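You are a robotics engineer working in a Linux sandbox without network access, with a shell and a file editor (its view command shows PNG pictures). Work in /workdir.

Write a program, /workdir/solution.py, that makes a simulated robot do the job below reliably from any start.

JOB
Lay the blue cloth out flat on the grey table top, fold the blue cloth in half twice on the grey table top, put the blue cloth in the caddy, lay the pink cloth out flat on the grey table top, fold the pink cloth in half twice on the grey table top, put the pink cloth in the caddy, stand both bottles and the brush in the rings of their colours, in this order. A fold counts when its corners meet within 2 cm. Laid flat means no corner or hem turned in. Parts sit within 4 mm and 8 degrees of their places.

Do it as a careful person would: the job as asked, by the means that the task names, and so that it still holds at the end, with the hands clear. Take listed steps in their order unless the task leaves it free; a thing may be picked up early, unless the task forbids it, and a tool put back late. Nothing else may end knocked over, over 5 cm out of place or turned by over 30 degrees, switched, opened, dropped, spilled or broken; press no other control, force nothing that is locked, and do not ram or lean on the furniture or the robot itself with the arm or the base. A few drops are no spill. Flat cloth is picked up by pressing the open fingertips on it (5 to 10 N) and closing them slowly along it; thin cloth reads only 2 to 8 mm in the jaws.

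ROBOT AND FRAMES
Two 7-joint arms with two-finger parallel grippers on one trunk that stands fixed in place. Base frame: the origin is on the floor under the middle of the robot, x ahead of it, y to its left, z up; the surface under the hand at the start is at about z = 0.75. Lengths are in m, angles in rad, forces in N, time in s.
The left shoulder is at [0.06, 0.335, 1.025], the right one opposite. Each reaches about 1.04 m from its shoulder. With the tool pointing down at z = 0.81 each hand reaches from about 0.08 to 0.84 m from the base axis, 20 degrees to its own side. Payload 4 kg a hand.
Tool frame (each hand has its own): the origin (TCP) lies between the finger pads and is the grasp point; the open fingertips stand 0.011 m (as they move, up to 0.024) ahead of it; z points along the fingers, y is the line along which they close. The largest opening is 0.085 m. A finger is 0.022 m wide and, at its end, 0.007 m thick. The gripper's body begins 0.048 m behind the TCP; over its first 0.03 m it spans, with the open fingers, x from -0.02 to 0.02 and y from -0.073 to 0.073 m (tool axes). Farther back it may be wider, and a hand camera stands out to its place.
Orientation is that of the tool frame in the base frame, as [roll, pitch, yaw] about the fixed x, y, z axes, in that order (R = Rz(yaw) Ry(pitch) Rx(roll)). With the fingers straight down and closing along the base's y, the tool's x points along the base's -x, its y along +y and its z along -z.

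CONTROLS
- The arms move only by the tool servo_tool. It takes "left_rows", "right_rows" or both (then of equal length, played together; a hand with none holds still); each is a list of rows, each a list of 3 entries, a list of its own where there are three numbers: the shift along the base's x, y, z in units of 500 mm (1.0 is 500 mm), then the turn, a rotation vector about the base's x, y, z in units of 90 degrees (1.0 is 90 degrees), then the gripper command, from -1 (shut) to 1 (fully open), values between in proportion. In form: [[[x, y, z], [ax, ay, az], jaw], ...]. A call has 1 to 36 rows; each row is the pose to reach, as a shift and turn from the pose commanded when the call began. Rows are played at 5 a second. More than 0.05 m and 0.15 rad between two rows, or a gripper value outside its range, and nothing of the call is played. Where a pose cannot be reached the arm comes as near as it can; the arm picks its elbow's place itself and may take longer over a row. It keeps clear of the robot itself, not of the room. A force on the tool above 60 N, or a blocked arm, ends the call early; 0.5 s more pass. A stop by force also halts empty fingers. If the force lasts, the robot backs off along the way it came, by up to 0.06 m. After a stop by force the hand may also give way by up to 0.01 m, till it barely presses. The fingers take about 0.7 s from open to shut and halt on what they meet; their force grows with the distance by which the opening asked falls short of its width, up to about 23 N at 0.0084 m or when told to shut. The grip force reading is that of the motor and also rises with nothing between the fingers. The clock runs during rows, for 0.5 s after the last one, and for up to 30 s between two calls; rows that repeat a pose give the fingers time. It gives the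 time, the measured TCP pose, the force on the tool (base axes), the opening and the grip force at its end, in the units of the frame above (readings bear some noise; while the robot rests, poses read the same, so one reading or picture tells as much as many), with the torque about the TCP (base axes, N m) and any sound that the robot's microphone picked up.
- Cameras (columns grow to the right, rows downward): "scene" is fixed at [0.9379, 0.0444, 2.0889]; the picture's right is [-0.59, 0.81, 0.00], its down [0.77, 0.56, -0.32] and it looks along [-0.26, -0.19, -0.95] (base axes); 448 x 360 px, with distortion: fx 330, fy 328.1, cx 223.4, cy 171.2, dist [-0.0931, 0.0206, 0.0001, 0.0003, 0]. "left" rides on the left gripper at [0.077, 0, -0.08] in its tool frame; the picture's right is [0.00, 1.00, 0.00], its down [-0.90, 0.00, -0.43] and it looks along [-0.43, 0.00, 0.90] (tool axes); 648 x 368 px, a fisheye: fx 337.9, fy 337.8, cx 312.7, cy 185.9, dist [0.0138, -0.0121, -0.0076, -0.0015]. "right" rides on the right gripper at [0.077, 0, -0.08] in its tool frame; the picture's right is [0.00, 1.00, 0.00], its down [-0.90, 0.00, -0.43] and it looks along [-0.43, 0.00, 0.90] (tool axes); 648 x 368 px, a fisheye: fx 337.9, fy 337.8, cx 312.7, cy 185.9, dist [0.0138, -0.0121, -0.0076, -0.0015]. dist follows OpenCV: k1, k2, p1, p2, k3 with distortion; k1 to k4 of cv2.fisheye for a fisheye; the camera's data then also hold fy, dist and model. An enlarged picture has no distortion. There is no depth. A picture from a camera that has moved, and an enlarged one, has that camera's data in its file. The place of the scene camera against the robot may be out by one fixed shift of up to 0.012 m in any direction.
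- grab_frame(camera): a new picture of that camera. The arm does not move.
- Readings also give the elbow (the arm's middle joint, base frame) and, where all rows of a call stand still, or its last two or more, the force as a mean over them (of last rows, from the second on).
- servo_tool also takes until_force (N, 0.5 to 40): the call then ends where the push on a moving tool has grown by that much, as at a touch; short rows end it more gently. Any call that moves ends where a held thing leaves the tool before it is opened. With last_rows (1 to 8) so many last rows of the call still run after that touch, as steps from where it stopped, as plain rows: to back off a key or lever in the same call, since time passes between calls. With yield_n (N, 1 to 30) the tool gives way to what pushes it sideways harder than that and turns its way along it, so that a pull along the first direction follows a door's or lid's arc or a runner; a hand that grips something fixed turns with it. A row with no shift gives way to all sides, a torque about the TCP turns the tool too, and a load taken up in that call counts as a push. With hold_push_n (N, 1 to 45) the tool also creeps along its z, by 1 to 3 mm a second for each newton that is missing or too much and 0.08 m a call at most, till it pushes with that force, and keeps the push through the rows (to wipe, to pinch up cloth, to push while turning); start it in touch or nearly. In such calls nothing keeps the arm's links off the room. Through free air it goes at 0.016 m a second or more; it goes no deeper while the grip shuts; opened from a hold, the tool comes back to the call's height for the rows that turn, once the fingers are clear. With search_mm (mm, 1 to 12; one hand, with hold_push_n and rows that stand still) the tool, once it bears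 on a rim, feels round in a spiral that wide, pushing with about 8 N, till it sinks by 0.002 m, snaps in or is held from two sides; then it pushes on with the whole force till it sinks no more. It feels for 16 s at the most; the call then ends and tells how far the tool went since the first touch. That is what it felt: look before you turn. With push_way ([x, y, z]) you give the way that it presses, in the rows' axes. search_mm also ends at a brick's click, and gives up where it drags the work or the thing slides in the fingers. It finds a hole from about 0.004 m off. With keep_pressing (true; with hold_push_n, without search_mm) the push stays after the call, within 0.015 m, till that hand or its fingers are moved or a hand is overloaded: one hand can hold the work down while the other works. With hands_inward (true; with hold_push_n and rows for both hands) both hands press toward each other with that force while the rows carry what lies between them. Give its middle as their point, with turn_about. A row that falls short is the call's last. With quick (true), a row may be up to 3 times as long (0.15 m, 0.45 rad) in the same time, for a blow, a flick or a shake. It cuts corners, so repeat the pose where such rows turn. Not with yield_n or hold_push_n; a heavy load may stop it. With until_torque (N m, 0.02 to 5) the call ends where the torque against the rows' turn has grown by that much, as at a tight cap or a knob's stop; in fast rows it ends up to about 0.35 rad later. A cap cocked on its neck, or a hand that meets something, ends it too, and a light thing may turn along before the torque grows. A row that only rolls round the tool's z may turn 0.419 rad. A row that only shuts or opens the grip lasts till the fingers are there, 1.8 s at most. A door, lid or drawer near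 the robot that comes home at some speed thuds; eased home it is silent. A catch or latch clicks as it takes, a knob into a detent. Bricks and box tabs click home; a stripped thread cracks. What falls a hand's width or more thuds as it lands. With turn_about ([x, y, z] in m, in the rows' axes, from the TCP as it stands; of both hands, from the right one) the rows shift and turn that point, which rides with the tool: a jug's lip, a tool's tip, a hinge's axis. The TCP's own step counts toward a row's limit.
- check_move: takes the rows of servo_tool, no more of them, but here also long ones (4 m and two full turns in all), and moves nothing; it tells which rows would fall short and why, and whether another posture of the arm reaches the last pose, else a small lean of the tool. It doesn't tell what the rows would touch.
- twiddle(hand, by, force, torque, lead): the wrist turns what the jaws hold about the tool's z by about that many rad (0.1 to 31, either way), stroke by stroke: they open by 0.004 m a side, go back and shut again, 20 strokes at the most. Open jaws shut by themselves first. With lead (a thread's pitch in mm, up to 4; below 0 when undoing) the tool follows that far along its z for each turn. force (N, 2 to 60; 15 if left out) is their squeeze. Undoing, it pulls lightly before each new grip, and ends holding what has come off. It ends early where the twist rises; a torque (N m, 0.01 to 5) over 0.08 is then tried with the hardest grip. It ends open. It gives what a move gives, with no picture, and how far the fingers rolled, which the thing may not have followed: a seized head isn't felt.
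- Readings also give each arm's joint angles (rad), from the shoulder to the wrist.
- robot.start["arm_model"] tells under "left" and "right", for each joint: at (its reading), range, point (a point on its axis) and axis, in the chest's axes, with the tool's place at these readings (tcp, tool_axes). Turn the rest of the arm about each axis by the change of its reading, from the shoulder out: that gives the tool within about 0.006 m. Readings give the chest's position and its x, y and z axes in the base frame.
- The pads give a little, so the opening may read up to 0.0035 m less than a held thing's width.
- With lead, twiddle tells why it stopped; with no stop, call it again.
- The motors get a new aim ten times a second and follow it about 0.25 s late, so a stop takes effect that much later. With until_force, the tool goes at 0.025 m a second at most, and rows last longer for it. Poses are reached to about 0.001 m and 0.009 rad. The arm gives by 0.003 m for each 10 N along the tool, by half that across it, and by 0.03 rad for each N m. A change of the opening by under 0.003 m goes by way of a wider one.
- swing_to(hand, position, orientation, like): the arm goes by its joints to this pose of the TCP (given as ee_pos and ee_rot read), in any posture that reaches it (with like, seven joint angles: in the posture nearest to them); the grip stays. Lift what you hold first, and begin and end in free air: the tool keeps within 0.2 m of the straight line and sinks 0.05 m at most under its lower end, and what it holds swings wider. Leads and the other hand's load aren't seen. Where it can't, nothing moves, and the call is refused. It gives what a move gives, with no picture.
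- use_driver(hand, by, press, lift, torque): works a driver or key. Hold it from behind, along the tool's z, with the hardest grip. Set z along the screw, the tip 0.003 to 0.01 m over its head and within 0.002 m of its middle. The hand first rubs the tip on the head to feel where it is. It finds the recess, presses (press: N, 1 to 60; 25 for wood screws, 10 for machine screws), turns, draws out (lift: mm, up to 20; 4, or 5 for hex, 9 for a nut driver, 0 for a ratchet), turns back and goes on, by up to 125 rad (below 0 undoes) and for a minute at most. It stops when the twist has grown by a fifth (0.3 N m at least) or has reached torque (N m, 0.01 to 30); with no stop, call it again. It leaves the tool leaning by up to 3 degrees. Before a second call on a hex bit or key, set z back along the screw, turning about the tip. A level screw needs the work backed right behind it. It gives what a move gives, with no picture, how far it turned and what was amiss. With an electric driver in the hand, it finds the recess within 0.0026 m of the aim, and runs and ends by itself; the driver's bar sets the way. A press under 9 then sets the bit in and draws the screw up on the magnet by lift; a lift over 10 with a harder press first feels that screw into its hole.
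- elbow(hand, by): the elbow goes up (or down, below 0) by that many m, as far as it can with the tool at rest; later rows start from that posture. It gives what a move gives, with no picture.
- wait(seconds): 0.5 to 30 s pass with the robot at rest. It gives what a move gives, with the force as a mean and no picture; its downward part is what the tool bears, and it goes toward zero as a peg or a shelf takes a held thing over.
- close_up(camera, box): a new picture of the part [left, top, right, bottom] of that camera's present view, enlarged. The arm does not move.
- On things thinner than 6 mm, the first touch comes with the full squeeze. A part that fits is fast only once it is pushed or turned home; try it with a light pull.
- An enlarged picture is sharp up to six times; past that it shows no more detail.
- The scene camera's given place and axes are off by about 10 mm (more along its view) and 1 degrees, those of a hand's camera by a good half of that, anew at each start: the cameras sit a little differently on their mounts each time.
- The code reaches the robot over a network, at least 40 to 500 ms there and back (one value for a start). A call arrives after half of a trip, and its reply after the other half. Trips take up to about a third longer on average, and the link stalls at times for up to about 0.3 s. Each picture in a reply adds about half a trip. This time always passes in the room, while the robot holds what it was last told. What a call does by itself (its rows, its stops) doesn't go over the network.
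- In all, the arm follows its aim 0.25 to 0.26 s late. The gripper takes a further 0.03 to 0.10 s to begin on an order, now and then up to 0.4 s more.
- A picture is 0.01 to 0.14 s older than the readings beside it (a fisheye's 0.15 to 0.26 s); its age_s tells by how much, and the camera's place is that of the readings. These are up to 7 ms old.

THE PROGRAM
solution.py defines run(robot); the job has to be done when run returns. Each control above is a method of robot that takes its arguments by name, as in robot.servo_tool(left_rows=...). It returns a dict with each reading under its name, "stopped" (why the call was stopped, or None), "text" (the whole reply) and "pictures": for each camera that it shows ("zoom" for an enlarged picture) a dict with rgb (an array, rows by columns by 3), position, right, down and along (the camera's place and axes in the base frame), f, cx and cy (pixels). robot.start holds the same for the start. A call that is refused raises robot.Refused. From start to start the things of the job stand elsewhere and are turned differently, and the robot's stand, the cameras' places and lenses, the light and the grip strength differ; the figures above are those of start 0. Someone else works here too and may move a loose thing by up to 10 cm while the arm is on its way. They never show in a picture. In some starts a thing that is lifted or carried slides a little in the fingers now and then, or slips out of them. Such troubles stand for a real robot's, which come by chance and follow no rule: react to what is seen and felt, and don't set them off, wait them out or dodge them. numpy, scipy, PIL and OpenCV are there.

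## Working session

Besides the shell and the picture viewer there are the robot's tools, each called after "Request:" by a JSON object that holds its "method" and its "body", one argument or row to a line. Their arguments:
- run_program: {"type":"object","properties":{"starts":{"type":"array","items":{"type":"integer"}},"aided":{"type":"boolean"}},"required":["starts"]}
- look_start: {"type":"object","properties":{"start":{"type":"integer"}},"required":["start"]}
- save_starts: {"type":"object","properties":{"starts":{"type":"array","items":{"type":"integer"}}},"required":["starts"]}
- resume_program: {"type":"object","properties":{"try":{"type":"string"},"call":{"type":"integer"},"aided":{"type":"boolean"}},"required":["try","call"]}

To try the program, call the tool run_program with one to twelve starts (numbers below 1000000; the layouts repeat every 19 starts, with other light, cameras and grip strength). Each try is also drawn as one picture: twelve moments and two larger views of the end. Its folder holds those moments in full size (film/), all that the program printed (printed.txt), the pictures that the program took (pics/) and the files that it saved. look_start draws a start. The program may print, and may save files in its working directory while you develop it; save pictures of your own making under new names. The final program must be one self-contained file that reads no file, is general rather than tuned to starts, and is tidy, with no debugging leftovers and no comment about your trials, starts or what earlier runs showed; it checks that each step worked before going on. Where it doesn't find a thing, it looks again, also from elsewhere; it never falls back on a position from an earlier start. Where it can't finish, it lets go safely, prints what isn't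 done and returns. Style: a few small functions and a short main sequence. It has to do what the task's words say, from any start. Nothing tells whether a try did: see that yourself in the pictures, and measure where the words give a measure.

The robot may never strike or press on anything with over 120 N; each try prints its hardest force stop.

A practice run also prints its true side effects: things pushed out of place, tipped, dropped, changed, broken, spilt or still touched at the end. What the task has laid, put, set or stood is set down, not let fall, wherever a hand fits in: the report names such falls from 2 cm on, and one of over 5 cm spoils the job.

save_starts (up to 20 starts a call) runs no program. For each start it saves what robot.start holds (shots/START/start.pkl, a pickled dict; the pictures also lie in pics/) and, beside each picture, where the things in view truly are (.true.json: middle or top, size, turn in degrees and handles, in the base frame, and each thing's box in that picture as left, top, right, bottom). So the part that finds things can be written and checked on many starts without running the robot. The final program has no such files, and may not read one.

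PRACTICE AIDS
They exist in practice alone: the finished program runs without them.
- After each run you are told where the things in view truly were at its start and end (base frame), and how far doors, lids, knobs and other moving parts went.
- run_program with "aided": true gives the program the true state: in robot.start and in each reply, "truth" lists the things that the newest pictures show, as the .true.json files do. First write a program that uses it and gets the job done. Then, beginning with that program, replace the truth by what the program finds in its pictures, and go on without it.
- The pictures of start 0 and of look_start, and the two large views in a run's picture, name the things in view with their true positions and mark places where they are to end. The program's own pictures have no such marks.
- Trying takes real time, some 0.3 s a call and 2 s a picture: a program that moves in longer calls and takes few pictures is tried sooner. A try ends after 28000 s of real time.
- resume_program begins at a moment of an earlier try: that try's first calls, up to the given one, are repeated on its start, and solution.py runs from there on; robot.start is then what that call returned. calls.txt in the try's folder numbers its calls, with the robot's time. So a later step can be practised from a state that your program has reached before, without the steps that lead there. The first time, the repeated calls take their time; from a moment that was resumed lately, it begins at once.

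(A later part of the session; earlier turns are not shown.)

View /workdir/pics/m.png

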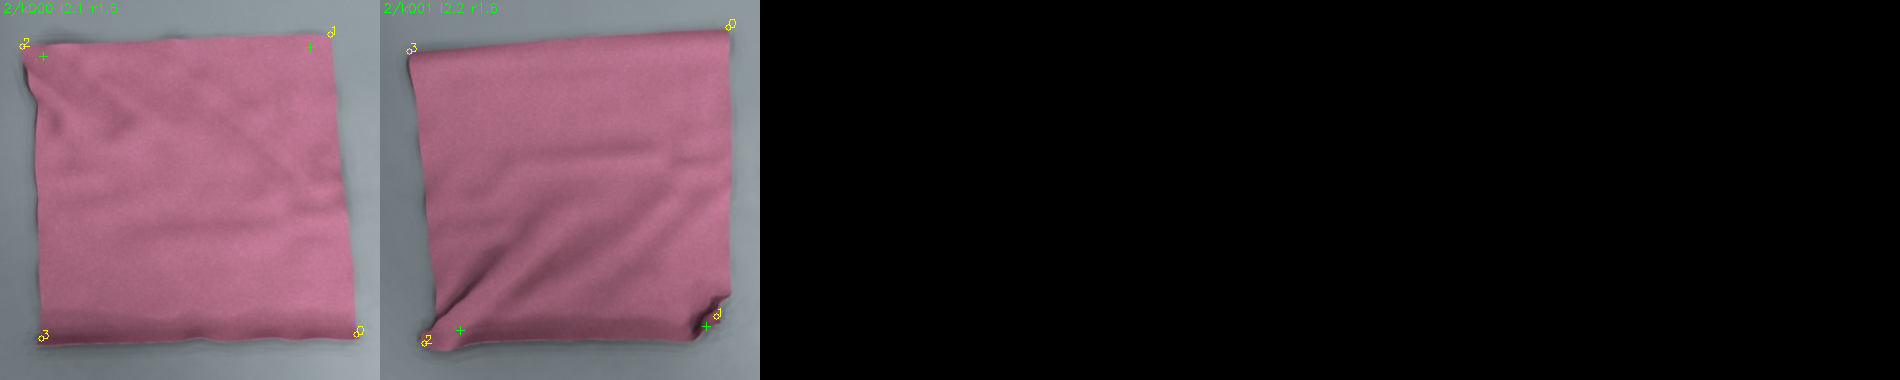

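```bash
cd /workdir; ls; ls dev runs; wc -l dev/*.py; cat dev/a_core.py
```

```text
dev
pics
runs
shots
solution.py
start0
dev:
a_core.py
b_see.py
base.py
c_cloth.py
cal.py
d_fold.py
debug.py
e1.py
e2.py
e3.py
e3lib.py
e4.py
e5.py
e5lib.py
e6.py
e7.py
e8.py
last.sh
mont.py
ortho.py
sheet.py

runs:
002_start3
003_start0
004_start1
004_start5
004_start7
004_start8
005_start5
006_start5
007_start5
008_start5
009_start5
010_start0
010_start11
010_start16
010_start2
010_start5
010_start7
011_start2
  177 dev/a_core.py
   90 dev/b_see.py
  148 dev/base.py
  267 dev/c_cloth.py
   28 dev/cal.py
   22 dev/d_fold.py
   64 dev/debug.py
   30 dev/e1.py
   50 dev/e2.py
   15 dev/e3.py
   37 dev/e3lib.py
   37 dev/e4.py
   13 dev/e5.py
   25 dev/e5lib.py
   26 dev/e6.py
   13 dev/e7.py
   26 dev/e8.py
   13 dev/mont.py
   27 dev/ortho.py
   11 dev/sheet.py
 1119 total
"""Flattens, folds and stows two cloths, then stands two bottles and a brush in their rings.

A pose is [x, y, z, yaw, tip toward x, tip toward y, opening], its angles in degrees.
"""
import itertools

import cv2
import numpy as np
from scipy.ndimage import gaussian_filter1d, minimum_filter1d
from scipy.optimize import least_squares, minimize
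from scipy.spatial.transform import Rotation

TABLE = 0.75
OPEN = 0.085
HANDS = ("left", "right")
SIDE = {"left": 1, "right": -1}
OTHER = {"left": "right", "right": "left"}
SHOULDER = {hand: np.array([0.06, 0.335 * SIDE[hand], 1.025]) for hand in HANDS}
ARM_LENGTH, HAND_LENGTH = 0.71, 0.31
X, Y, Z = np.eye(3)
# Side offset and yaw of a resting hand. A high yaw keeps the left elbow in, clear of the wall.
REST = {"left": (0.23, 250), "right": (-0.3, -150)}
BRISK = dict(speed=0.35, spin=16, quick=True)


class Unfinished(Exception):
    """A step of the job could not be done."""


# ---------------------------------------------------------------- geometry

def norm(v):
    return np.linalg.norm(v, axis=-1)


def unit(v):
    return np.asarray(v, float) / (norm(v)[..., None] + 1e-12)


def across(v):
    return np.array([-v[1], v[0]])


def heading(degrees):
    return np.array([np.cos(np.radians(degrees)), np.sin(np.radians(degrees))])


def bearing(v):
    return np.degrees(np.arctan2(v[1], v[0]))


def nearest(angle, to, period=360):
    return to + (angle - to + period / 2) % period - period / 2


def at(xy, height):
    return np.array([xy[0], xy[1], TABLE + height])


def attitude(yaw, tip_x=0.0, tip_y=0.0):
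    """Fingers down, then tipped; at yaw 0 they close along y and the camera is on the robot's side."""
    return (Rotation.from_rotvec([tip_y, -tip_x, 0], degrees=True)
            * Rotation.from_euler("ZY", [yaw, 180], degrees=True))


def make_pose(xy, height, yaw, tip=(0, 0), opening=0.0):
    return np.array([*at(xy, height), yaw, *tip, opening])


def changed(pose, shift=(0, 0), rise=0.0, opening=None):
    return np.array([*(pose[:2] + shift), pose[2] + rise, *pose[3:6], pose[6] if opening is None else opening])


def outward(hand, xy):
    return unit(np.asarray(xy[:2]) - SHOULDER[hand][:2])


def in_reach(hand, pose):
    return norm(pose[:3] - HAND_LENGTH * attitude(*pose[3:6]).apply(Z) - SHOULDER[hand]) < ARM_LENGTH


def first_in_reach(hand, poses):
    return next((pose for pose in poses if in_reach(hand, pose)), None)


def reaching(hand, pose):
    """The pose with the fingers tipped away from the shoulder as far as it takes to reach it."""
    poses = [pose + [0, 0, 0, 0, *(tip * outward(hand, pose)), 0] for tip in range(0, 70, 3)]
    return next((pose for pose in poses if in_reach(hand, pose)), poses[-1])


def wrist_allows(hand, xy, yaw):
    return -2 < (yaw - bearing(outward(hand, xy))) * SIDE[hand] < 325


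# ---------------------------------------------------------------- the robot

class Rig:
    """The robot, with the commanded pose of each hand and the measured error of each camera mount."""

    def __init__(self, robot):
        self.robot, self.reply = robot, robot.start
        self.pose, self.mount = {}, {}
        self.between = self.reply["left_ee_pos"][1] - REST["left"][0]
        for hand in HANDS:
            yaw = SIDE[hand] * (160 - np.degrees(self.reply[hand + "_joint angles"][6]))
            self.read_pose(hand, yaw, min(OPEN, self.width(hand)))

    def width(self, hand):
        return self.reply[hand + "_width"]

    def measured(self, hand):
        return np.array(self.reply[hand + "_ee_pos"]), Rotation.from_euler("xyz", self.reply[hand + "_ee_rot"])

    def read_pose(self, hand, near_yaw, opening):
        place, turn = self.measured(hand)
        fingers = turn.apply(Z)
        tip = unit(fingers[:2]) * np.degrees(np.arccos(np.clip(-fingers[2], -1, 1)))
        yaw = bearing((attitude(0) * attitude(0, *tip).inv() * turn).apply(-X))
        self.pose[hand] = np.array([*place, nearest(yaw, near_yaw), *tip, opening])

    def miss(self, hand, pose):
        """How far the hand is from a pose, a turn counted over a lever of 0.13 m."""
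        place, turn = self.measured(hand)
        return max(norm(place - pose[:3]), 0.13 * (turn * attitude(*pose[3:6]).inv()).magnitude())

    def rows(self, paths):
        def row(start, pose):
            turn = (attitude(*pose[3:6]) * attitude(*start[3:6]).inv()).as_rotvec()
            jaw = float(np.clip(2 * pose[6] / OPEN - 1, -1, 1))
            return [((pose[:3] - start[:3]) / 0.5).tolist(), (turn / (np.pi / 2)).tolist(), jaw]
        return {hand + "_rows": [row(self.pose[hand], pose) for pose in path] for hand, path in paths.items()}

    def sampled(self, paths, speed, spin):
        paths = {hand: np.vstack([self.pose[hand], *path]) for hand, path in paths.items()}
        legs = np.array([np.diff(path, axis=0) for path in paths.values()])
        counts = np.maximum(norm(legs[..., :3]) * 5 / speed, norm(legs[..., 3:6]) / spin).max(axis=0)
        knots = np.r_[0, np.cumsum(np.maximum(1, np.ceil(counts)))]
        return {hand: np.array([np.interp(np.arange(1, knots[-1] + 1), knots, c) for c in path.T]).T
                for hand, path in paths.items()}

    def move(self, paths, speed=0.22, spin=7, **options):
        """Takes one hand or both through their lists of poses; tells whether they arrived."""
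        paths = self.sampled(paths, speed, spin)
        for first in range(0, max(map(len, paths.values())), 36):
            part = {hand: path[first:first + 36] for hand, path in paths.items()}
            self.reply = self.robot.servo_tool(**self.rows(part), **options)
            for hand, path in part.items():
                self.pose[hand] = path[-1]
                if self.reply["stopped"] or self.miss(hand, path[-1]) > 0.0035:
                    self.read_pose(hand, path[-1, 3], path[-1, 6])
            if self.reply["stopped"]:
                return False
        return all(self.miss(hand, path[-1]) < 0.012 for hand, path in paths.items())

    def wait(self, seconds):
        self.reply = self.robot.wait(seconds=seconds)

    def picture(self, camera, box=None):
        reply = self.robot.close_up(camera=camera, box=box) if box else self.robot.grab_frame(camera=camera)
        return remounted(reply["pictures"]["zoom" if box else camera], self.mount.get(camera, np.zeros(6)))


def rest(rig, hands=HANDS):
    """Takes the hands up and aside; an arm whose elbow has wandered is swung back to a plain posture."""
    poses = {h: make_pose((0.52, rig.between + REST[h][0]), 0.28, REST[h][1], opening=OPEN) for h in hands}
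    paths = {h: [changed(rig.pose[h], rise=max(0, TABLE + 0.15 - rig.pose[h][2])), pose]
             for h, pose in poses.items() if rig.miss(h, pose) > 0.02}
    if paths:
        rig.move(paths, **BRISK)
    for hand in paths:
        pose, joints = poses[hand], np.array(rig.reply[hand + "_joint angles"])
        if rig.miss(hand, pose) > 0.02 or joints[1] < 0.1 or not -0.6 < joints[2] < 1.4:
            rig.reply = rig.robot.swing_to(
                hand=hand, position=pose[:3].tolist(), orientation=attitude(*pose[3:6]).as_euler("xyz").tolist(),
                like=[0.3, 0.4, 0.1, 1.4, 0, 1.35, float(np.radians(160 - abs(pose[3])))])
            rig.read_pose(hand, pose[3], rig.pose[hand][6])
```

```bash
cd /workdir; cat dev/b_see.py; cat dev/c_cloth.py
```

```text
# ---------------------------------------------------------------- cameras

CAMERA_ON_TOOL = np.array([0.077, 0.0, -0.08])
WIDE, NARROW = [130, 30, 496, 230], [170, 20, 456, 240]
# Hue, its tolerance and the least saturation, in OpenCV's units.
COLOURS = {"blue": (106, 9, 95), "pink": (169, 9, 50),
           "teal": (86, 9, 110), "red": (0, 7, 110), "yellow": (23, 9, 110)}


def axes(pic):
    return np.array([pic["right"], pic["down"], pic["along"]])


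def remounted(pic, error):
    """The picture with its camera shifted and turned by the error of the mount."""
    right, down, along = Rotation.from_rotvec(error[3:]).as_matrix().T @ axes(pic)
    return dict(pic, position=pic["position"] + error[:3] @ axes(pic), right=right, down=down, along=along)


def lens(pic):
    matrix = np.array([[pic["f"], 0, pic["cx"]], [0, pic.get("fy", pic["f"]), pic["cy"]], [0, 0, 1]])
    return cv2.fisheye if pic.get("model") == "fisheye" else cv2, matrix, np.array(pic.get("dist", [0.0] * 4))


def rays(pic, pixels):
    model, matrix, dist = lens(pic)
    flat = model.undistortPoints(np.asarray(pixels, float).reshape(-1, 1, 2), matrix, dist).reshape(-1, 2)
    return unit(flat @ axes(pic)[:2] + pic["along"])


def on_plane(pic, pixels, height):
    way = rays(pic, pixels)
    return (pic["position"] + way * (TABLE + height - pic["position"][2]) / np.minimum(way[:, 2:], -0.01))[:, :2]


def colour_mask(pic, colour):
    """Pixels of that colour, after the cast that the grey things show is taken out."""
    rgb = cv2.GaussianBlur(pic["rgb"], (0, 0), 0.8)
    grey = cv2.inRange(cv2.cvtColor(rgb, cv2.COLOR_RGB2HSV), (0, 0, 50), (180, 80, 245))
    cast = np.array(cv2.mean(rgb, grey)[:3]) + 1
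    hsv = cv2.cvtColor((rgb * (cast.min() / cast)).astype(np.uint8), cv2.COLOR_RGB2HSV).astype(int)
    hue, tolerance, saturation = COLOURS[colour]
    near = np.abs((hsv[..., 0] - hue + 90) % 180 - 90) <= tolerance
    return (near & (hsv[..., 1] >= saturation) & (hsv[..., 2] >= 18)).astype(np.uint8)


def view(rig, hand, xy, distance=0.42, yaw=90, slant=(0, 0), box=WIDE):
    """A hand camera's picture of a place on the table, from as nearly above as the arm reaches."""
    def pose(extra):
        tip = slant + extra * outward(hand, xy) - 15 * heading(yaw * SIDE[hand])
        gaze = attitude(yaw * SIDE[hand], *tip).apply(CAMERA_ON_TOOL + distance * np.array([-0.259, 0, 0.966]))
        return np.array([*(at(xy, 0) - gaze), yaw * SIDE[hand], *tip, OPEN])
    poses = [pose(extra) for extra in range(0, 46, 3)]
    rest(rig, [OTHER[hand]])
    goal = next((p for p in poses if in_reach(hand, p)), poses[-1])
    clear = changed(rig.pose[hand], rise=max(0, min(goal[2], TABLE + 0.18) - rig.pose[hand][2]))
    rig.move({hand: [clear, goal, goal, goal, goal]}, **BRISK)
    return rig.picture(hand, box)


def features(pic):
    grey = cv2.createCLAHE(4.0, (8, 8)).apply(cv2.cvtColor(pic["rgb"], cv2.COLOR_RGB2GRAY))
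    points, codes = cv2.SIFT_create(4000, contrastThreshold=0.01).detectAndCompute(grey, None)
    return np.array([point.pt for point in points]), codes


def matches(first, second):
    pairs = [a for a, b in cv2.BFMatcher().knnMatch(first[1], second[1], 2) if a.distance < 0.75 * b.distance]
    return first[0][[m.queryIdx for m in pairs]], second[0][[m.trainIdx for m in pairs]]


def calibrate(rig, hand, xy):
    """Finds the mount error with which four views of the cloth's weave at xy agree."""
    views = ((30, 0.3, (20, 0)), (80, 0.24, (0, -10 * SIDE[hand])), (130, 0.36, (0, 0)), (200, 0.27, (-8, 0)))
    pics = [view(rig, hand, xy, distance, yaw, slant, NARROW) for yaw, distance, slant in views]
    found = [features(pic) for pic in pics]
    pairs = [(i, j, *matches(found[i], found[j])) for i, j in itertools.combinations(range(len(pics)), 2)]

    def gaps(error):
        true = [remounted(pic, error) for pic in pics]
        return np.concatenate([0.05 * error] + [
            unit(np.cross(rays(true[i], a), rays(true[j], b))) @ (true[i]["position"] - true[j]["position"])
            for i, j, a, b in pairs if len(a)])
    error = np.zeros(6)
    for scale in (0.003, 0.0005):
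        error = least_squares(gaps, error, loss="cauchy", f_scale=scale).x
    if np.sum(np.abs(gaps(error)) < 0.0005) > 100 and norm(error[:3]) < 0.02 and norm(error[3:]) < 0.035:
        rig.mount[hand] = error


# ---------------------------------------------------------------- seeing cloth

CLOTH = 0.26  # side of a cloth
STEP = 0.002  # spacing of the points of an outline


def area(outline):
    return cv2.contourArea(outline.astype(np.float32))


def middle(outline):
    return (outline.min(axis=0) + outline.max(axis=0)) / 2


def depth_in(outline, xy):
    return cv2.pointPolygonTest(outline.astype(np.float32), (float(xy[0]), float(xy[1])), True)


def cloth_outline(pic, colour, height=0.003):
    """The cloth's outline on the table, anticlockwise, and whether all of it is in the picture."""
    mask = cv2.morphologyEx(colour_mask(pic, colour), cv2.MORPH_CLOSE, np.ones((3, 3)))
    blobs = cv2.findContours(mask, cv2.RETR_EXTERNAL, cv2.CHAIN_APPROX_NONE)[0]
    if not blobs:
        return None, False
    pixels = max(blobs, key=cv2.contourArea)[:, 0]
    points = on_plane(pic, gaussian_filter1d(pixels.astype(float), 1.0, axis=0, mode="wrap"), height)
    if area(points) < 0.003:
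        return None, False
    run = np.r_[0, np.cumsum(norm(np.diff(points, axis=0)))]
    outline = np.array([np.interp(np.arange(0, run[-1], STEP), run, c) for c in points.T]).T
    return outline, pixels.min() > 0 and (pixels < np.array(mask.shape[::-1]) - 1).all()


def locate_cloth(rig, colour):
    """Roughly where the cloth lies, by the scene camera or else by looking about with the hands."""
    rest(rig)
    outline, _ = cloth_outline(rig.picture("scene"), colour, 0.015)
    for hand, xy in (("left", (0.55, 0.25)), ("right", (0.55, 0.0)), ("right", (0.55, -0.3))):
        if outline is None:
            view(rig, hand, xy)
            outline, _ = cloth_outline(rig.picture(hand), colour, 0.015)
    if outline is None:
        raise Unfinished(f"the {colour} cloth is not to be seen")
    return middle(outline)


def see_cloth(rig, colour, xy, hand="right"):
    """The outline of the cloth, which is expected near xy."""
    for _ in range(4):
        style = dict(yaw=180, slant=(-5, 14), distance=0.36) if hand == "left" else {}
        outline, whole = cloth_outline(view(rig, hand, xy, **style), colour)
        if whole and norm(middle(outline) - xy) < 0.08:
            return outline
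        xy = locate_cloth(rig, colour) if outline is None else middle(outline)
    raise Unfinished(f"there is no clear view of the {colour} cloth")


def tips(outline):
    """The outline's points: their index, and how much each looks like a corner of the cloth (0 to 1)."""
    def angles(reach):
        back, ahead = (np.roll(outline, k, axis=0) - outline for k in (reach, -reach))
        return (bearing(back.T) - bearing(ahead.T)) % 360
    fine, plain, broad = angles(4), angles(9), angles(22)
    found = np.flatnonzero((plain == minimum_filter1d(plain, 17, mode="wrap")) & (plain < 145))
    unlike = (np.maximum(0, fine - 105) / 35) ** 2 + ((plain - 88) / 40) ** 2 + ((broad - 88) / 35) ** 2
    return [(i, 1 / (1 + unlike[i])) for i in found]


def fit_box(outline):
    """Corners of the four straight sides that fit the outline: near right, far right, far left, near left."""
    centre, size, angle = cv2.minAreaRect(outline.astype(np.float32))
    ways = [heading(nearest(angle, 0, 90) + turn) for turn in (180, 270, 0, 90)]
    lines = []
    for way in ways:
        out, along = (outline - centre) @ way, (outline - centre) @ across(way)
        side = (out > 0) & (np.abs(along) < 0.8 * np.abs(along).max())
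        if side.sum() < 2:
            side = out > 0
        dx, dy, x, y = cv2.fitLine(outline[side].astype(np.float32) * 1000, cv2.DIST_L1, 0, 0.01, 0.001).ravel()
        lines.append(np.cross([x / 1000, y / 1000, 1], [dx, dy, 0]))
    meets = np.cross(lines, np.roll(lines, -1, axis=0))
    return meets[:, :2] / (meets[:, 2:] + 1e-12)


def box_faults(outline, box):
    """The length of each side, the gap at each corner, and the outline's largest stray from the box."""
    sides = norm(box - np.roll(box, -1, axis=0))
    gaps = np.array([norm(outline - corner).min() for corner in box])
    return sides, gaps, max(abs(depth_in(box, point)) for point in outline)


# ---------------------------------------------------------------- handling cloth

TOUCH = 0.024  # height of the TCP when the nearly shut fingertips touch the table
PINCH = 0.05  # opening with which a pinch begins


def holds_cloth(rig, hand):
    return rig.width(hand) > 0.0008


def grip_pose(hand, xy, yaw, back, leans, opening=PINCH):
    """A pinch at xy, with the wrist leaning toward `back` by the first of the leans that the arm reaches."""
    poses = [make_pose(xy + 0.02 * np.sin(np.radians(lean)) * back, TOUCH + 0.007 * abs(np.sin(np.radians(lean))),
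                       yaw, -lean * back, opening) for lean in leans]
    return next((pose for pose in poses if in_reach(hand, pose)), None)


def pair_poses(left, right):
    """Pinches for both hands that close across the line between them, or None if the hands cannot."""
    gap, poses = norm(left - right), {}
    for hand, xy, back in (("left", left, unit(left - right)), ("right", right, unit(right - left))):
        yaw, least = nearest(bearing(-back), 270 * SIDE[hand]), np.interp(gap, (0.09, 0.16), (12, 4))
        if not wrist_allows(hand, xy, yaw):
            yaw, least = yaw - 180 * SIDE[hand], np.interp(gap, (0.12, 0.21), (32, 6))
        poses[hand] = grip_pose(hand, xy, yaw, back, [*np.arange(least, 32, 4), *([0, -6, -12] if gap > 0.19 else [])])
        if poses[hand] is None:
            return None
    return poses


def pinch_spot(outline, tip, way):
    """Where to pinch near a tip, closing across `way`, so that the inner finger stands on cloth."""
    offsets = np.arange(-0.07, 0.071, STEP)
    for inset in (0.018, 0.024, 0.03, 0.036, 0.042):
        on = [s for s in offsets if depth_in(outline, tip + inset * way + s * across(way)) > 0]
        if len(on) * STEP > 0.038:
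            break
    if not on:
        return tip + 0.02 * unit(middle(outline) - tip)
    offset = on[0] + 0.009 if abs(on[0]) < abs(on[-1]) else on[-1] - 0.009
    return tip + inset * way + offset * across(way)


def pinch(rig, poses, force=7, sweep=(0, 0)):
    """Presses the open fingertips down and shuts them while the hand shifts by `sweep`; gives the hands that hold."""
    rest(rig, [hand for hand in HANDS if hand not in poses])
    if not rig.move({h: [changed(pose, rise=0.1), changed(pose, rise=0.03)] for h, pose in poses.items()}, **BRISK):
        return []
    rig.move({h: [changed(pose, rise=0.002)] for h, pose in poses.items()}, speed=0.05)
    shares = [0, 0, *np.linspace(0, 1, 10 if np.any(sweep) else 3), 1]
    rig.move({h: [changed(rig.pose[h], s * np.asarray(sweep), opening=(1 - s) * pose[6]) for s in shares]
              for h, pose in poses.items()}, hold_push_n=force)
    rig.move({h: [changed(rig.pose[h], rise=0.03)] for h in poses}, speed=0.1)
    return [hand for hand in poses if holds_cloth(rig, hand)]


def let_go(rig, hands, way=(0, 0), wipe=0.045, sink=0.004, opening=0.04):
    """Opens away from the cloth, and strokes the pinched hem out along `way` with the inner finger."""
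    stations = ((0, 0), (0, -sink), (0, -sink), (wipe, -sink), (wipe, -sink), (wipe, 0.04))
    rig.move({h: [changed(rig.pose[h], (opening / 2 + shift) * np.asarray(way), rise, opening)
                  for shift, rise in stations] for h in hands}, speed=0.07)


def trail(rig, hand, start, end):
    """Lets the cloth hang from one hand, then draws it out on the table from start to end."""
    yaw = nearest(bearing(end - start) + 90, 205 * SIDE[hand], 180)
    top = reaching(hand, make_pose(start, 0.39, yaw, 25 * outward(hand, start)))
    up = reaching(hand, changed(rig.pose[hand], 0.25 * (start - rig.pose[hand][:2]), 0.22))
    way = unit(end - start)
    if rig.move({hand: [up, top]}, spin=12, quick=True):
        rig.move({hand: [reaching(hand, make_pose(end - 0.03 * way, 0.06, yaw)),
                         reaching(hand, make_pose(end, TOUCH + 0.009, yaw))]}, speed=0.18)
    let_go(rig, [hand], way)


def spread(rig, place):
    """Lifts the cloth with both hands, pulls it taut and lays it down toward the robot."""
    yaws = {hand: nearest(90, rig.pose[hand][3] - bearing(rig.pose["left"] - rig.pose["right"]) + 90, 180)
            for hand in HANDS}

    def poses(gap, *stations):
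        centre = place[1] + max(0, gap - 0.22) / 2
        leans = {h: 20 if abs(yaws[h]) < 180 and gap < 0.21 else 8 for h in HANDS}
        return {h: [reaching(h, make_pose((place[0] + x, centre + SIDE[h] * gap / 2), height, yaws[h],
                                          (tip, -leans[h] * SIDE[h]))) for x, height, tip in stations] for h in HANDS}

    def apart():
        return norm(rig.pose["left"][:2] - rig.pose["right"][:2])
    top, edge = (CLOTH / 2 + 0.09, CLOTH + 0.05, 35), -CLOTH / 2
    if rig.move(poses(apart(), (0.1, 0.24, 15), top)):
        if apart() < 0.16:
            rig.wait(0.5)
        rig.move(poses(1.36 * CLOTH, top), speed=0.025, until_force=3)
    held = [hand for hand in HANDS if holds_cloth(rig, hand)]
    if len(held) == 2:
        rig.move(poses(apart() - 0.006, (edge + 0.07, 0.05, 0), (edge + 0.03, TOUCH + 0.006, 0)), speed=0.18)
        let_go(rig, HANDS, -X[:2])
        return []
    return held


def best_single(outline, hand, dice):
    """A pinch for one hand at the likeliest corner within its reach."""
    centre, choices = middle(outline), []
    for i, likeness in tips(outline):
        way = unit(outline[norm(outline - outline[i]) < 0.03].mean(axis=0) - outline[i])
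        choices.append((likeness + 3 * norm(outline[i] - centre) + dice(), outline[i] + 0.02 * way, across(way)))
    choices.sort(key=lambda choice: -choice[0])
    for _, xy, back in choices + [(0, centre, -outward(hand, centre))]:
        back = -back if back @ outward(hand, xy) > 0 else back
        pose = grip_pose(hand, xy, nearest(bearing(back), 205 * SIDE[hand], 180), back, range(0, 25, 4))
        if pose is not None:
            return {hand: pose}
    return None


def best_pair(outline, last, dice):
    """Pinches at the two tips likeliest to be neighbouring corners, other than those held last."""
    choices = []
    for (i, first), (j, second) in itertools.combinations(tips(outline), 2):
        gap = norm(outline[i] - outline[j])
        if gap > 0.14:
            straight = gap / (STEP * min(j - i, len(outline) - j + i))
            again = sum(norm(last - outline[k]).min() < 0.06 for k in (i, j)) if len(last) == 2 else 0
            handy = abs(outline[i, 1] - outline[j, 1]) / gap
            score = (first + second + 2 * straight + 1 / (1 + ((gap - 0.25) / 0.05) ** 2)
                     + 0.25 * handy - 0.2 * again ** 2 + dice())
            choices.append((score, *sorted((outline[i], outline[j]), key=lambda p: -p[1])))
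    for _, left, right in sorted(choices, key=lambda choice: -choice[0]):
        way = unit(left - right)
        poses = pair_poses(pinch_spot(outline, left, -way), pinch_spot(outline, right, way))
        if poses:
            return poses
    return None


def fetch(rig, colour, start, end):
    """Takes the cloth from where it lies with the left hand and draws it out from start to end."""
    random = np.random.default_rng(0)
    xy = locate_cloth(rig, colour)
    for attempt in range(6):
        outline = see_cloth(rig, colour, xy, "left")
        xy, poses = middle(outline), best_single(outline, "left", lambda: random.normal(0, 0.2 * attempt))
        if poses and pinch(rig, poses):
            return trail(rig, "left", start, end)
    raise Unfinished(f"the {colour} cloth could not be picked up")


def is_flat(outline):
    sides, gaps, stray = box_faults(outline, fit_box(outline))
    return np.abs(sides - CLOTH).max() < 0.012 and gaps.max() < 0.007 and stray < 0.008


def flatten(rig, colour, place):
    """Spreads the cloth again and again, by ever better corners, till it lies flat; gives its outline."""
    random, last = np.random.default_rng(int(rig.reply["time"])), []
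    for attempt in range(ROUNDS):
        outline = see_cloth(rig, colour, place)
        if is_flat(outline):
            return outline

        def dice():
            return random.normal(0, min(0.3, 0.04 * attempt))
        poses = best_pair(outline, last, dice) or best_single(outline, "left", dice) or best_single(outline, "right", dice)
        if not poses:
            break
        held, last = pinch(rig, poses), []
        if len(held) == 2:
            held = spread(rig, place)
            last = [] if held else np.array([rig.pose[h][:2] + [0.035, 0] for h in HANDS])
        if held:
            rest(rig, [OTHER[held[0]]])
            trail(rig, held[0], place + [0, 0.03 - 0.14 * SIDE[held[0]]], place + [0, 0.03 + 0.12 * SIDE[held[0]]])
    raise Unfinished(f"the {colour} cloth does not lie flat")
```

```bash
cd /workdir; cat dev/d_fold.py; cat dev/e7.py; cat dev/e8.py; cat dev/debug.py; cat dev/sheet.py dev/mont.py dev/ortho.py dev/last.sh
```

```text
# ---------------------------------------------------------------- folding

def take_edge(rig, spots, yaws, way, depth, force):
    """Gathers all layers at each hand's spot on an edge: the inner finger clamps them, the outer sweeps them in."""
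    opening, poses = depth + 0.01, {}
    for hand, xy in spots.items():
        yaw = nearest(bearing(way) + 90, yaws[hand], 180)
        least = 0 if len(spots) == 1 else np.interp(norm(spots["left"] - spots["right"]), (0.1, 0.2), (LEANS[hand], 0))
        poses[hand] = grip_pose(hand, xy + way * (depth - opening / 2), yaw, -heading(yaw), np.arange(least, 40, 3), opening)
    return pinch(rig, poses, force, way * opening / 2)


def fold(rig, corners, goals, yaws, depth, force, clear, short):
    way = unit(sum(goals.values()) - sum(corners.values()))
    inset = {h: 0.018 * unit(corners[OTHER[h]] - corners[h]) for h in HANDS}
    held = take_edge(rig, {h: corners[h] + inset[h] for h in HANDS}, yaws, way, depth, force)
    arc = ((0.2, 0.06), (0.5, 0.08), (0.8, 0.05), (1, 0.012), (1, 0))
    rig.move({h: [changed(rig.pose[h], share * (goals[h] - corners[h] - (2 * depth + short) * way), height + clear - 0.032)
                  for share, height in arc] for h in HANDS}, speed=0.12)
    let_go(rig, HANDS, way, depth + 0.02)

ROUNDS = 6
def run(robot):
    rig = Rig(robot)
    caddy = np.array(truth("caddy", robot.start["truth"])["top"][:2])
    place = np.array([max(0.53, caddy[0] - 0.04), caddy[1] + 0.29])
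    fetch(rig, "pink", place + [0.03, -0.13], place + [0.03, 0.13])
    calibrate(rig, "right", middle(see_cloth(rig, "pink", place)))
    try:
        flatten(rig, "pink", place)
        print("flat")
    except Unfinished as e:
        print(e)

ROUNDS = 6
LEANS = {"left": 0, "right": 20}
def run(robot):
    rig = Rig(robot)
    rig.mount["right"] = np.array([0.0032, -0.0002, 0.0051, -0.0059, -0.0042, 0.0057])
    caddy = np.array([0.472, -0.165]); colour = "pink"
    place = np.array([max(0.53, caddy[0] - 0.04), caddy[1] + 0.29]); rig.between = place[1]
    o = see_cloth(rig, colour, place)
    nr, fr, fl, nl = fit_box(o)
    pinch(rig, best_pair(o, np.array([nr, nl]), lambda: 0))
    spread(rig, place)
    o = see_cloth(rig, colour, place)
    nr, fr, fl, nl = fit_box(o)
    fold(rig, dict(left=nl, right=nr), dict(left=fl, right=fr), dict(left=270, right=-270), 0.03, 8, 0.008, 0.0)
    o = see_cloth(rig, colour, place + [0.065, 0])
    nr, fr, fl, nl = fit_box(o)
    fold(rig, dict(left=fr, right=nr), dict(left=fl, right=nl), dict(left=180, right=0), 0.04, 12, 0.011, 0.0)
    o = see_cloth(rig, colour, place + [0.065, 0.065])
    nr, fr, fl, nl = fit_box(o)
    take_edge(rig, dict(right=(nr + fr) / 2), dict(right=-180), unit(nl + fl - nr - fr), 0.035, 12)
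    rig.move({"right": [changed(rig.pose["right"], [0, 0.06, ], 0.08), changed(rig.pose["right"], [0, 0.06], 0.16), make_pose(caddy + [0.15, 0], 0.21, -270)]}, speed=0.15)
    rig.picture("right"); print(truth("pink cloth"))
    rig.move({"right": [make_pose(caddy + [0.15, 0], 0.14, -270), make_pose(caddy + [0.07, 0], 0.05, -270), make_pose(caddy + [0.055, 0], 0.04, -270)]}, speed=0.12)
    let_go(rig, ["right"], -X[:2], 0.04, 0.004, 0.03)
    o = see_cloth(rig, colour, caddy + [0.08, 0])


# ---- practice only
import time, pickle, sys
LOG = open("log.txt", "w")
KEPT = []
def log(*a):
    print(*a, file=LOG, flush=True)
def truth(name, things=None):
    return next((t for t in (things or KEPT[-1]["truth"] or []) if t["name"] == name), None)
def dump():
    pickle.dump(KEPT[-1], open("k%03d.pkl" % (len(KEPT) - 1), "wb"))
def fmt(v):
    if isinstance(v, Rig): return ""
    if isinstance(v, np.ndarray): return str(np.round(v, 4).tolist()) if v.size < 13 else "arr"
    if isinstance(v, dict): return "pic" if "rgb" in v else "{" + ", ".join(f"{k}: {fmt(x)}" for k, x in v.items()) + "}"
    if isinstance(v, (list, tuple)): return "(" + ", ".join(map(fmt, v)) + ")"
    if isinstance(v, float): return "%.4f" % v
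    return "" if callable(v) else str(v)
class Spy:
    def __init__(self, robot):
        self.r, self.start, self.Refused, self.n, self.t0 = robot, robot.start, robot.Refused, 0, time.time()
    def __getattr__(self, name):
        def call(**k):
            r = getattr(self.r, name)(**k); self.n += 1; self.last = r
            if name in ("swing_to", "elbow"): log("  SWING", k)
            for line in r["text"].split("\n"):
                if "sound" in line or "heard" in line or "thud" in line: log("  SOUND", line)
            return r
        return call
_move, _picture = Rig.move, Rig.picture
def move(self, paths, *a, **k):
    ok = _move(self, paths, *a, **k)
    for h, p in paths.items():
        log("   #%d t=%.0f w%.0f" % (self.robot.n, self.reply["time"], time.time() - self.robot.t0), sys._getframe(1).f_code.co_name, h, "%.3f %.3f %.3f %.0f %.0f %.0f %.3f" % tuple(p[-1]), "miss %.0f" % (1000 * self.miss(h, p[-1])), "w", self.width(h), "F", self.reply[h + "_wrist_force"], "q", *np.round(self.reply[h + "_joint angles"], 1), "elb %.2f" % self.reply[h + "_elbow"][1], "" if ok else "NOTOK", (self.reply["stopped"] or "")[8:80])
    return ok
def picture(self, camera, box=None):
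    pic = _picture(self, camera, box)
    if KEPT: KEPT[-1] = None
    KEPT.append({**{k: v for k, v in pic.items() if k != "rgb"}, "camera": camera, "truth": self.robot.last.get("truth"), "png": cv2.imencode(".jpg", pic["rgb"][..., ::-1], [cv2.IMWRITE_JPEG_QUALITY, 97, cv2.IMWRITE_JPEG_SAMPLING_FACTOR, cv2.IMWRITE_JPEG_SAMPLING_FACTOR_444])[1], "call": self.robot.n, "by": [sys._getframe(i).f_code.co_name for i in (1, 2, 3)]})
    log("   #%d pic" % self.robot.n, len(KEPT) - 1, camera); dump()
    return pic
Rig.move, Rig.picture = move, picture
def trace(name, after=None):
    f = globals().get(name)
    if f is None: return
    def g(*a, **k):
        r = f(*a, **k)
        log(name, fmt(a), "->", fmt(r))
        if after: after(a, r)
        return r
    globals()[name] = g
def after_see(a, r):
    t = truth(a[1] + " cloth") or {}
    KEPT[-1].update(centre=middle(r), colour=a[1]); dump()
    log("SEEN k%03d #%d t=%.0f %s cover %.2f" % (len(KEPT) - 1, a[0].robot.n, a[0].reply["time"], a[1], area(r) / 0.26 ** 2), [np.round(np.array(v) * 1000).astype(int).tolist() for v in box_faults(r, fit_box(r))], t.get("own_corners"), t.get("lies_open"), t.get("top_z"))
def after_pinch(a, r):
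    log("WIDTHS", [a[0].width(h) for h in a[1]])
    if KEPT: KEPT[-1].setdefault("marks", []).extend(p[:2] for p in a[1].values()); KEPT[-1]["note"] = " ".join("%s%.1f" % (h[0], 1000 * a[0].width(h)) for h in a[1]); dump()
trace("see_cloth", after_see); trace("pinch", after_pinch); trace("calibrate", lambda a, r: log("MOUNT", fmt(a[0].mount)))
for _n in ("spread", "locate_cloth"): trace(_n)
_run = run
def run(robot):
    _run(Spy(robot))
import sys; sys.path.insert(0,'/workdir/dev')
from ortho import *
cols,n=int(sys.argv[1]),int(sys.argv[2]); ims=[]; span=float(os.environ.get('SPAN',0.45))
for d in sys.argv[3:]:
    for f in sorted(glob.glob(d+'/k*.pkl')) if os.path.isdir(d) else [d]:
        p=load(f)
        if 'centre' not in p and os.path.isdir(d): continue
        m=ortho(p,n,span); cv2.putText(m,f.split('start')[-1][:-4]+' '+p.get('note',''),(3,12),0,0.42,(0,255,0),1); ims.append(m)
    if os.environ.get('BREAK'): ims+=[ims[0]*0]*(-len(ims)%cols)
ims+=[ims[0]*0]*(-len(ims)%cols)
cv2.imwrite('/workdir/pics/m.png',np.vstack([np.hstack(ims[i:i+cols]) for i in range(0,len(ims),cols)]))
import sys,cv2,numpy as np,os
out,cols,w=sys.argv[1],int(sys.argv[2]),int(sys.argv[3])
ims=[]
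for f in sys.argv[4:]:
    m=cv2.imread(f)
    s=w/m.shape[1]; m=cv2.resize(m,(w,int(m.shape[0]*s)),interpolation=cv2.INTER_AREA if s<1 else cv2.INTER_CUBIC)
    cv2.putText(m,os.path.basename(f)[:-4],(4,16),0,0.5,(0,255,255),1); ims.append(m)
rows=[]
for i in range(0,len(ims),cols):
    r=ims[i:i+cols]; h=max(m.shape[0] for m in r)
    r=[np.pad(m,((0,h-m.shape[0]),(0,0),(0,0))) for m in r]+[np.zeros((h,w,3),np.uint8)]*(cols-len(r))
    rows.append(np.hstack(r))
cv2.imwrite(out,np.vstack(rows))
import sys,glob,pickle,cv2,numpy as np,os
def load(f):
    p=pickle.load(open(f,'rb')); p['rgb']=cv2.imdecode(p['png'],1)[...,::-1].copy(); return p
def proj(p,P):
    d=P-p['position']; z=d@p['along']
    return np.stack([p['cx']+p['f']*(d@p['right'])/z,p['cy']+p['f']*(d@p['down'])/z],-1)
def ortho(p,n=360,span=0.5):
    h,w=p['rgb'].shape[:2]
    d=p['along']+p['right']*(w/2-p['cx'])/p['f']+p['down']*(h*0.45-p['cy'])/p['f']
    c=p['position']+d*(0.752-p['position'][2])/d[2]
    if 'centre' in p: c=p['centre']
    g=(np.arange(n)-n/2)*span/n
    P=np.stack(np.broadcast_arrays(c[0]-g[:,None],c[1]-g[None,:],0.752),-1)
    m=cv2.remap(cv2.GaussianBlur(p['rgb'][...,::-1],(0,0),0.6),proj(p,P).astype(np.float32),None,cv2.INTER_LINEAR)
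    px=lambda q:(int(round((c[1]-q[1])*n/span+n/2)),int(round((c[0]-q[0])*n/span+n/2)))
    for t in p.get('truth') or []:
        for i,q in enumerate(t.get('own_corners',[])):
            cv2.circle(m,px(q),3,(0,255,255),1); cv2.putText(m,str(i),px(q),0,0.4,(0,255,255),1)
    for q in p.get('marks',[]):
        cv2.drawMarker(m,px(q),(0,255,0),cv2.MARKER_CROSS,9)
    return m
if __name__=='__main__':
    cols,n=int(sys.argv[1]),int(sys.argv[2]); ims=[]
    for f in sys.argv[3:]:
        m=ortho(load(f),n); cv2.putText(m,f.split('start')[-1][:-4],(3,12),0,0.45,(0,255,0),1); ims.append(m)
    ims+=[ims[0]*0]*(-len(ims)%cols)
    cv2.imwrite('/workdir/pics/m.png',np.vstack([np.hstack(ims[i:i+cols]) for i in range(0,len(ims),cols)]))
cd /workdir; d=$(ls -d runs/* | tail -1); date; echo $d
python3 dev/mont.py pics/m.png ${2:-4} ${3:-450} $(ls $d/pics/*.png | tail -$1)
```

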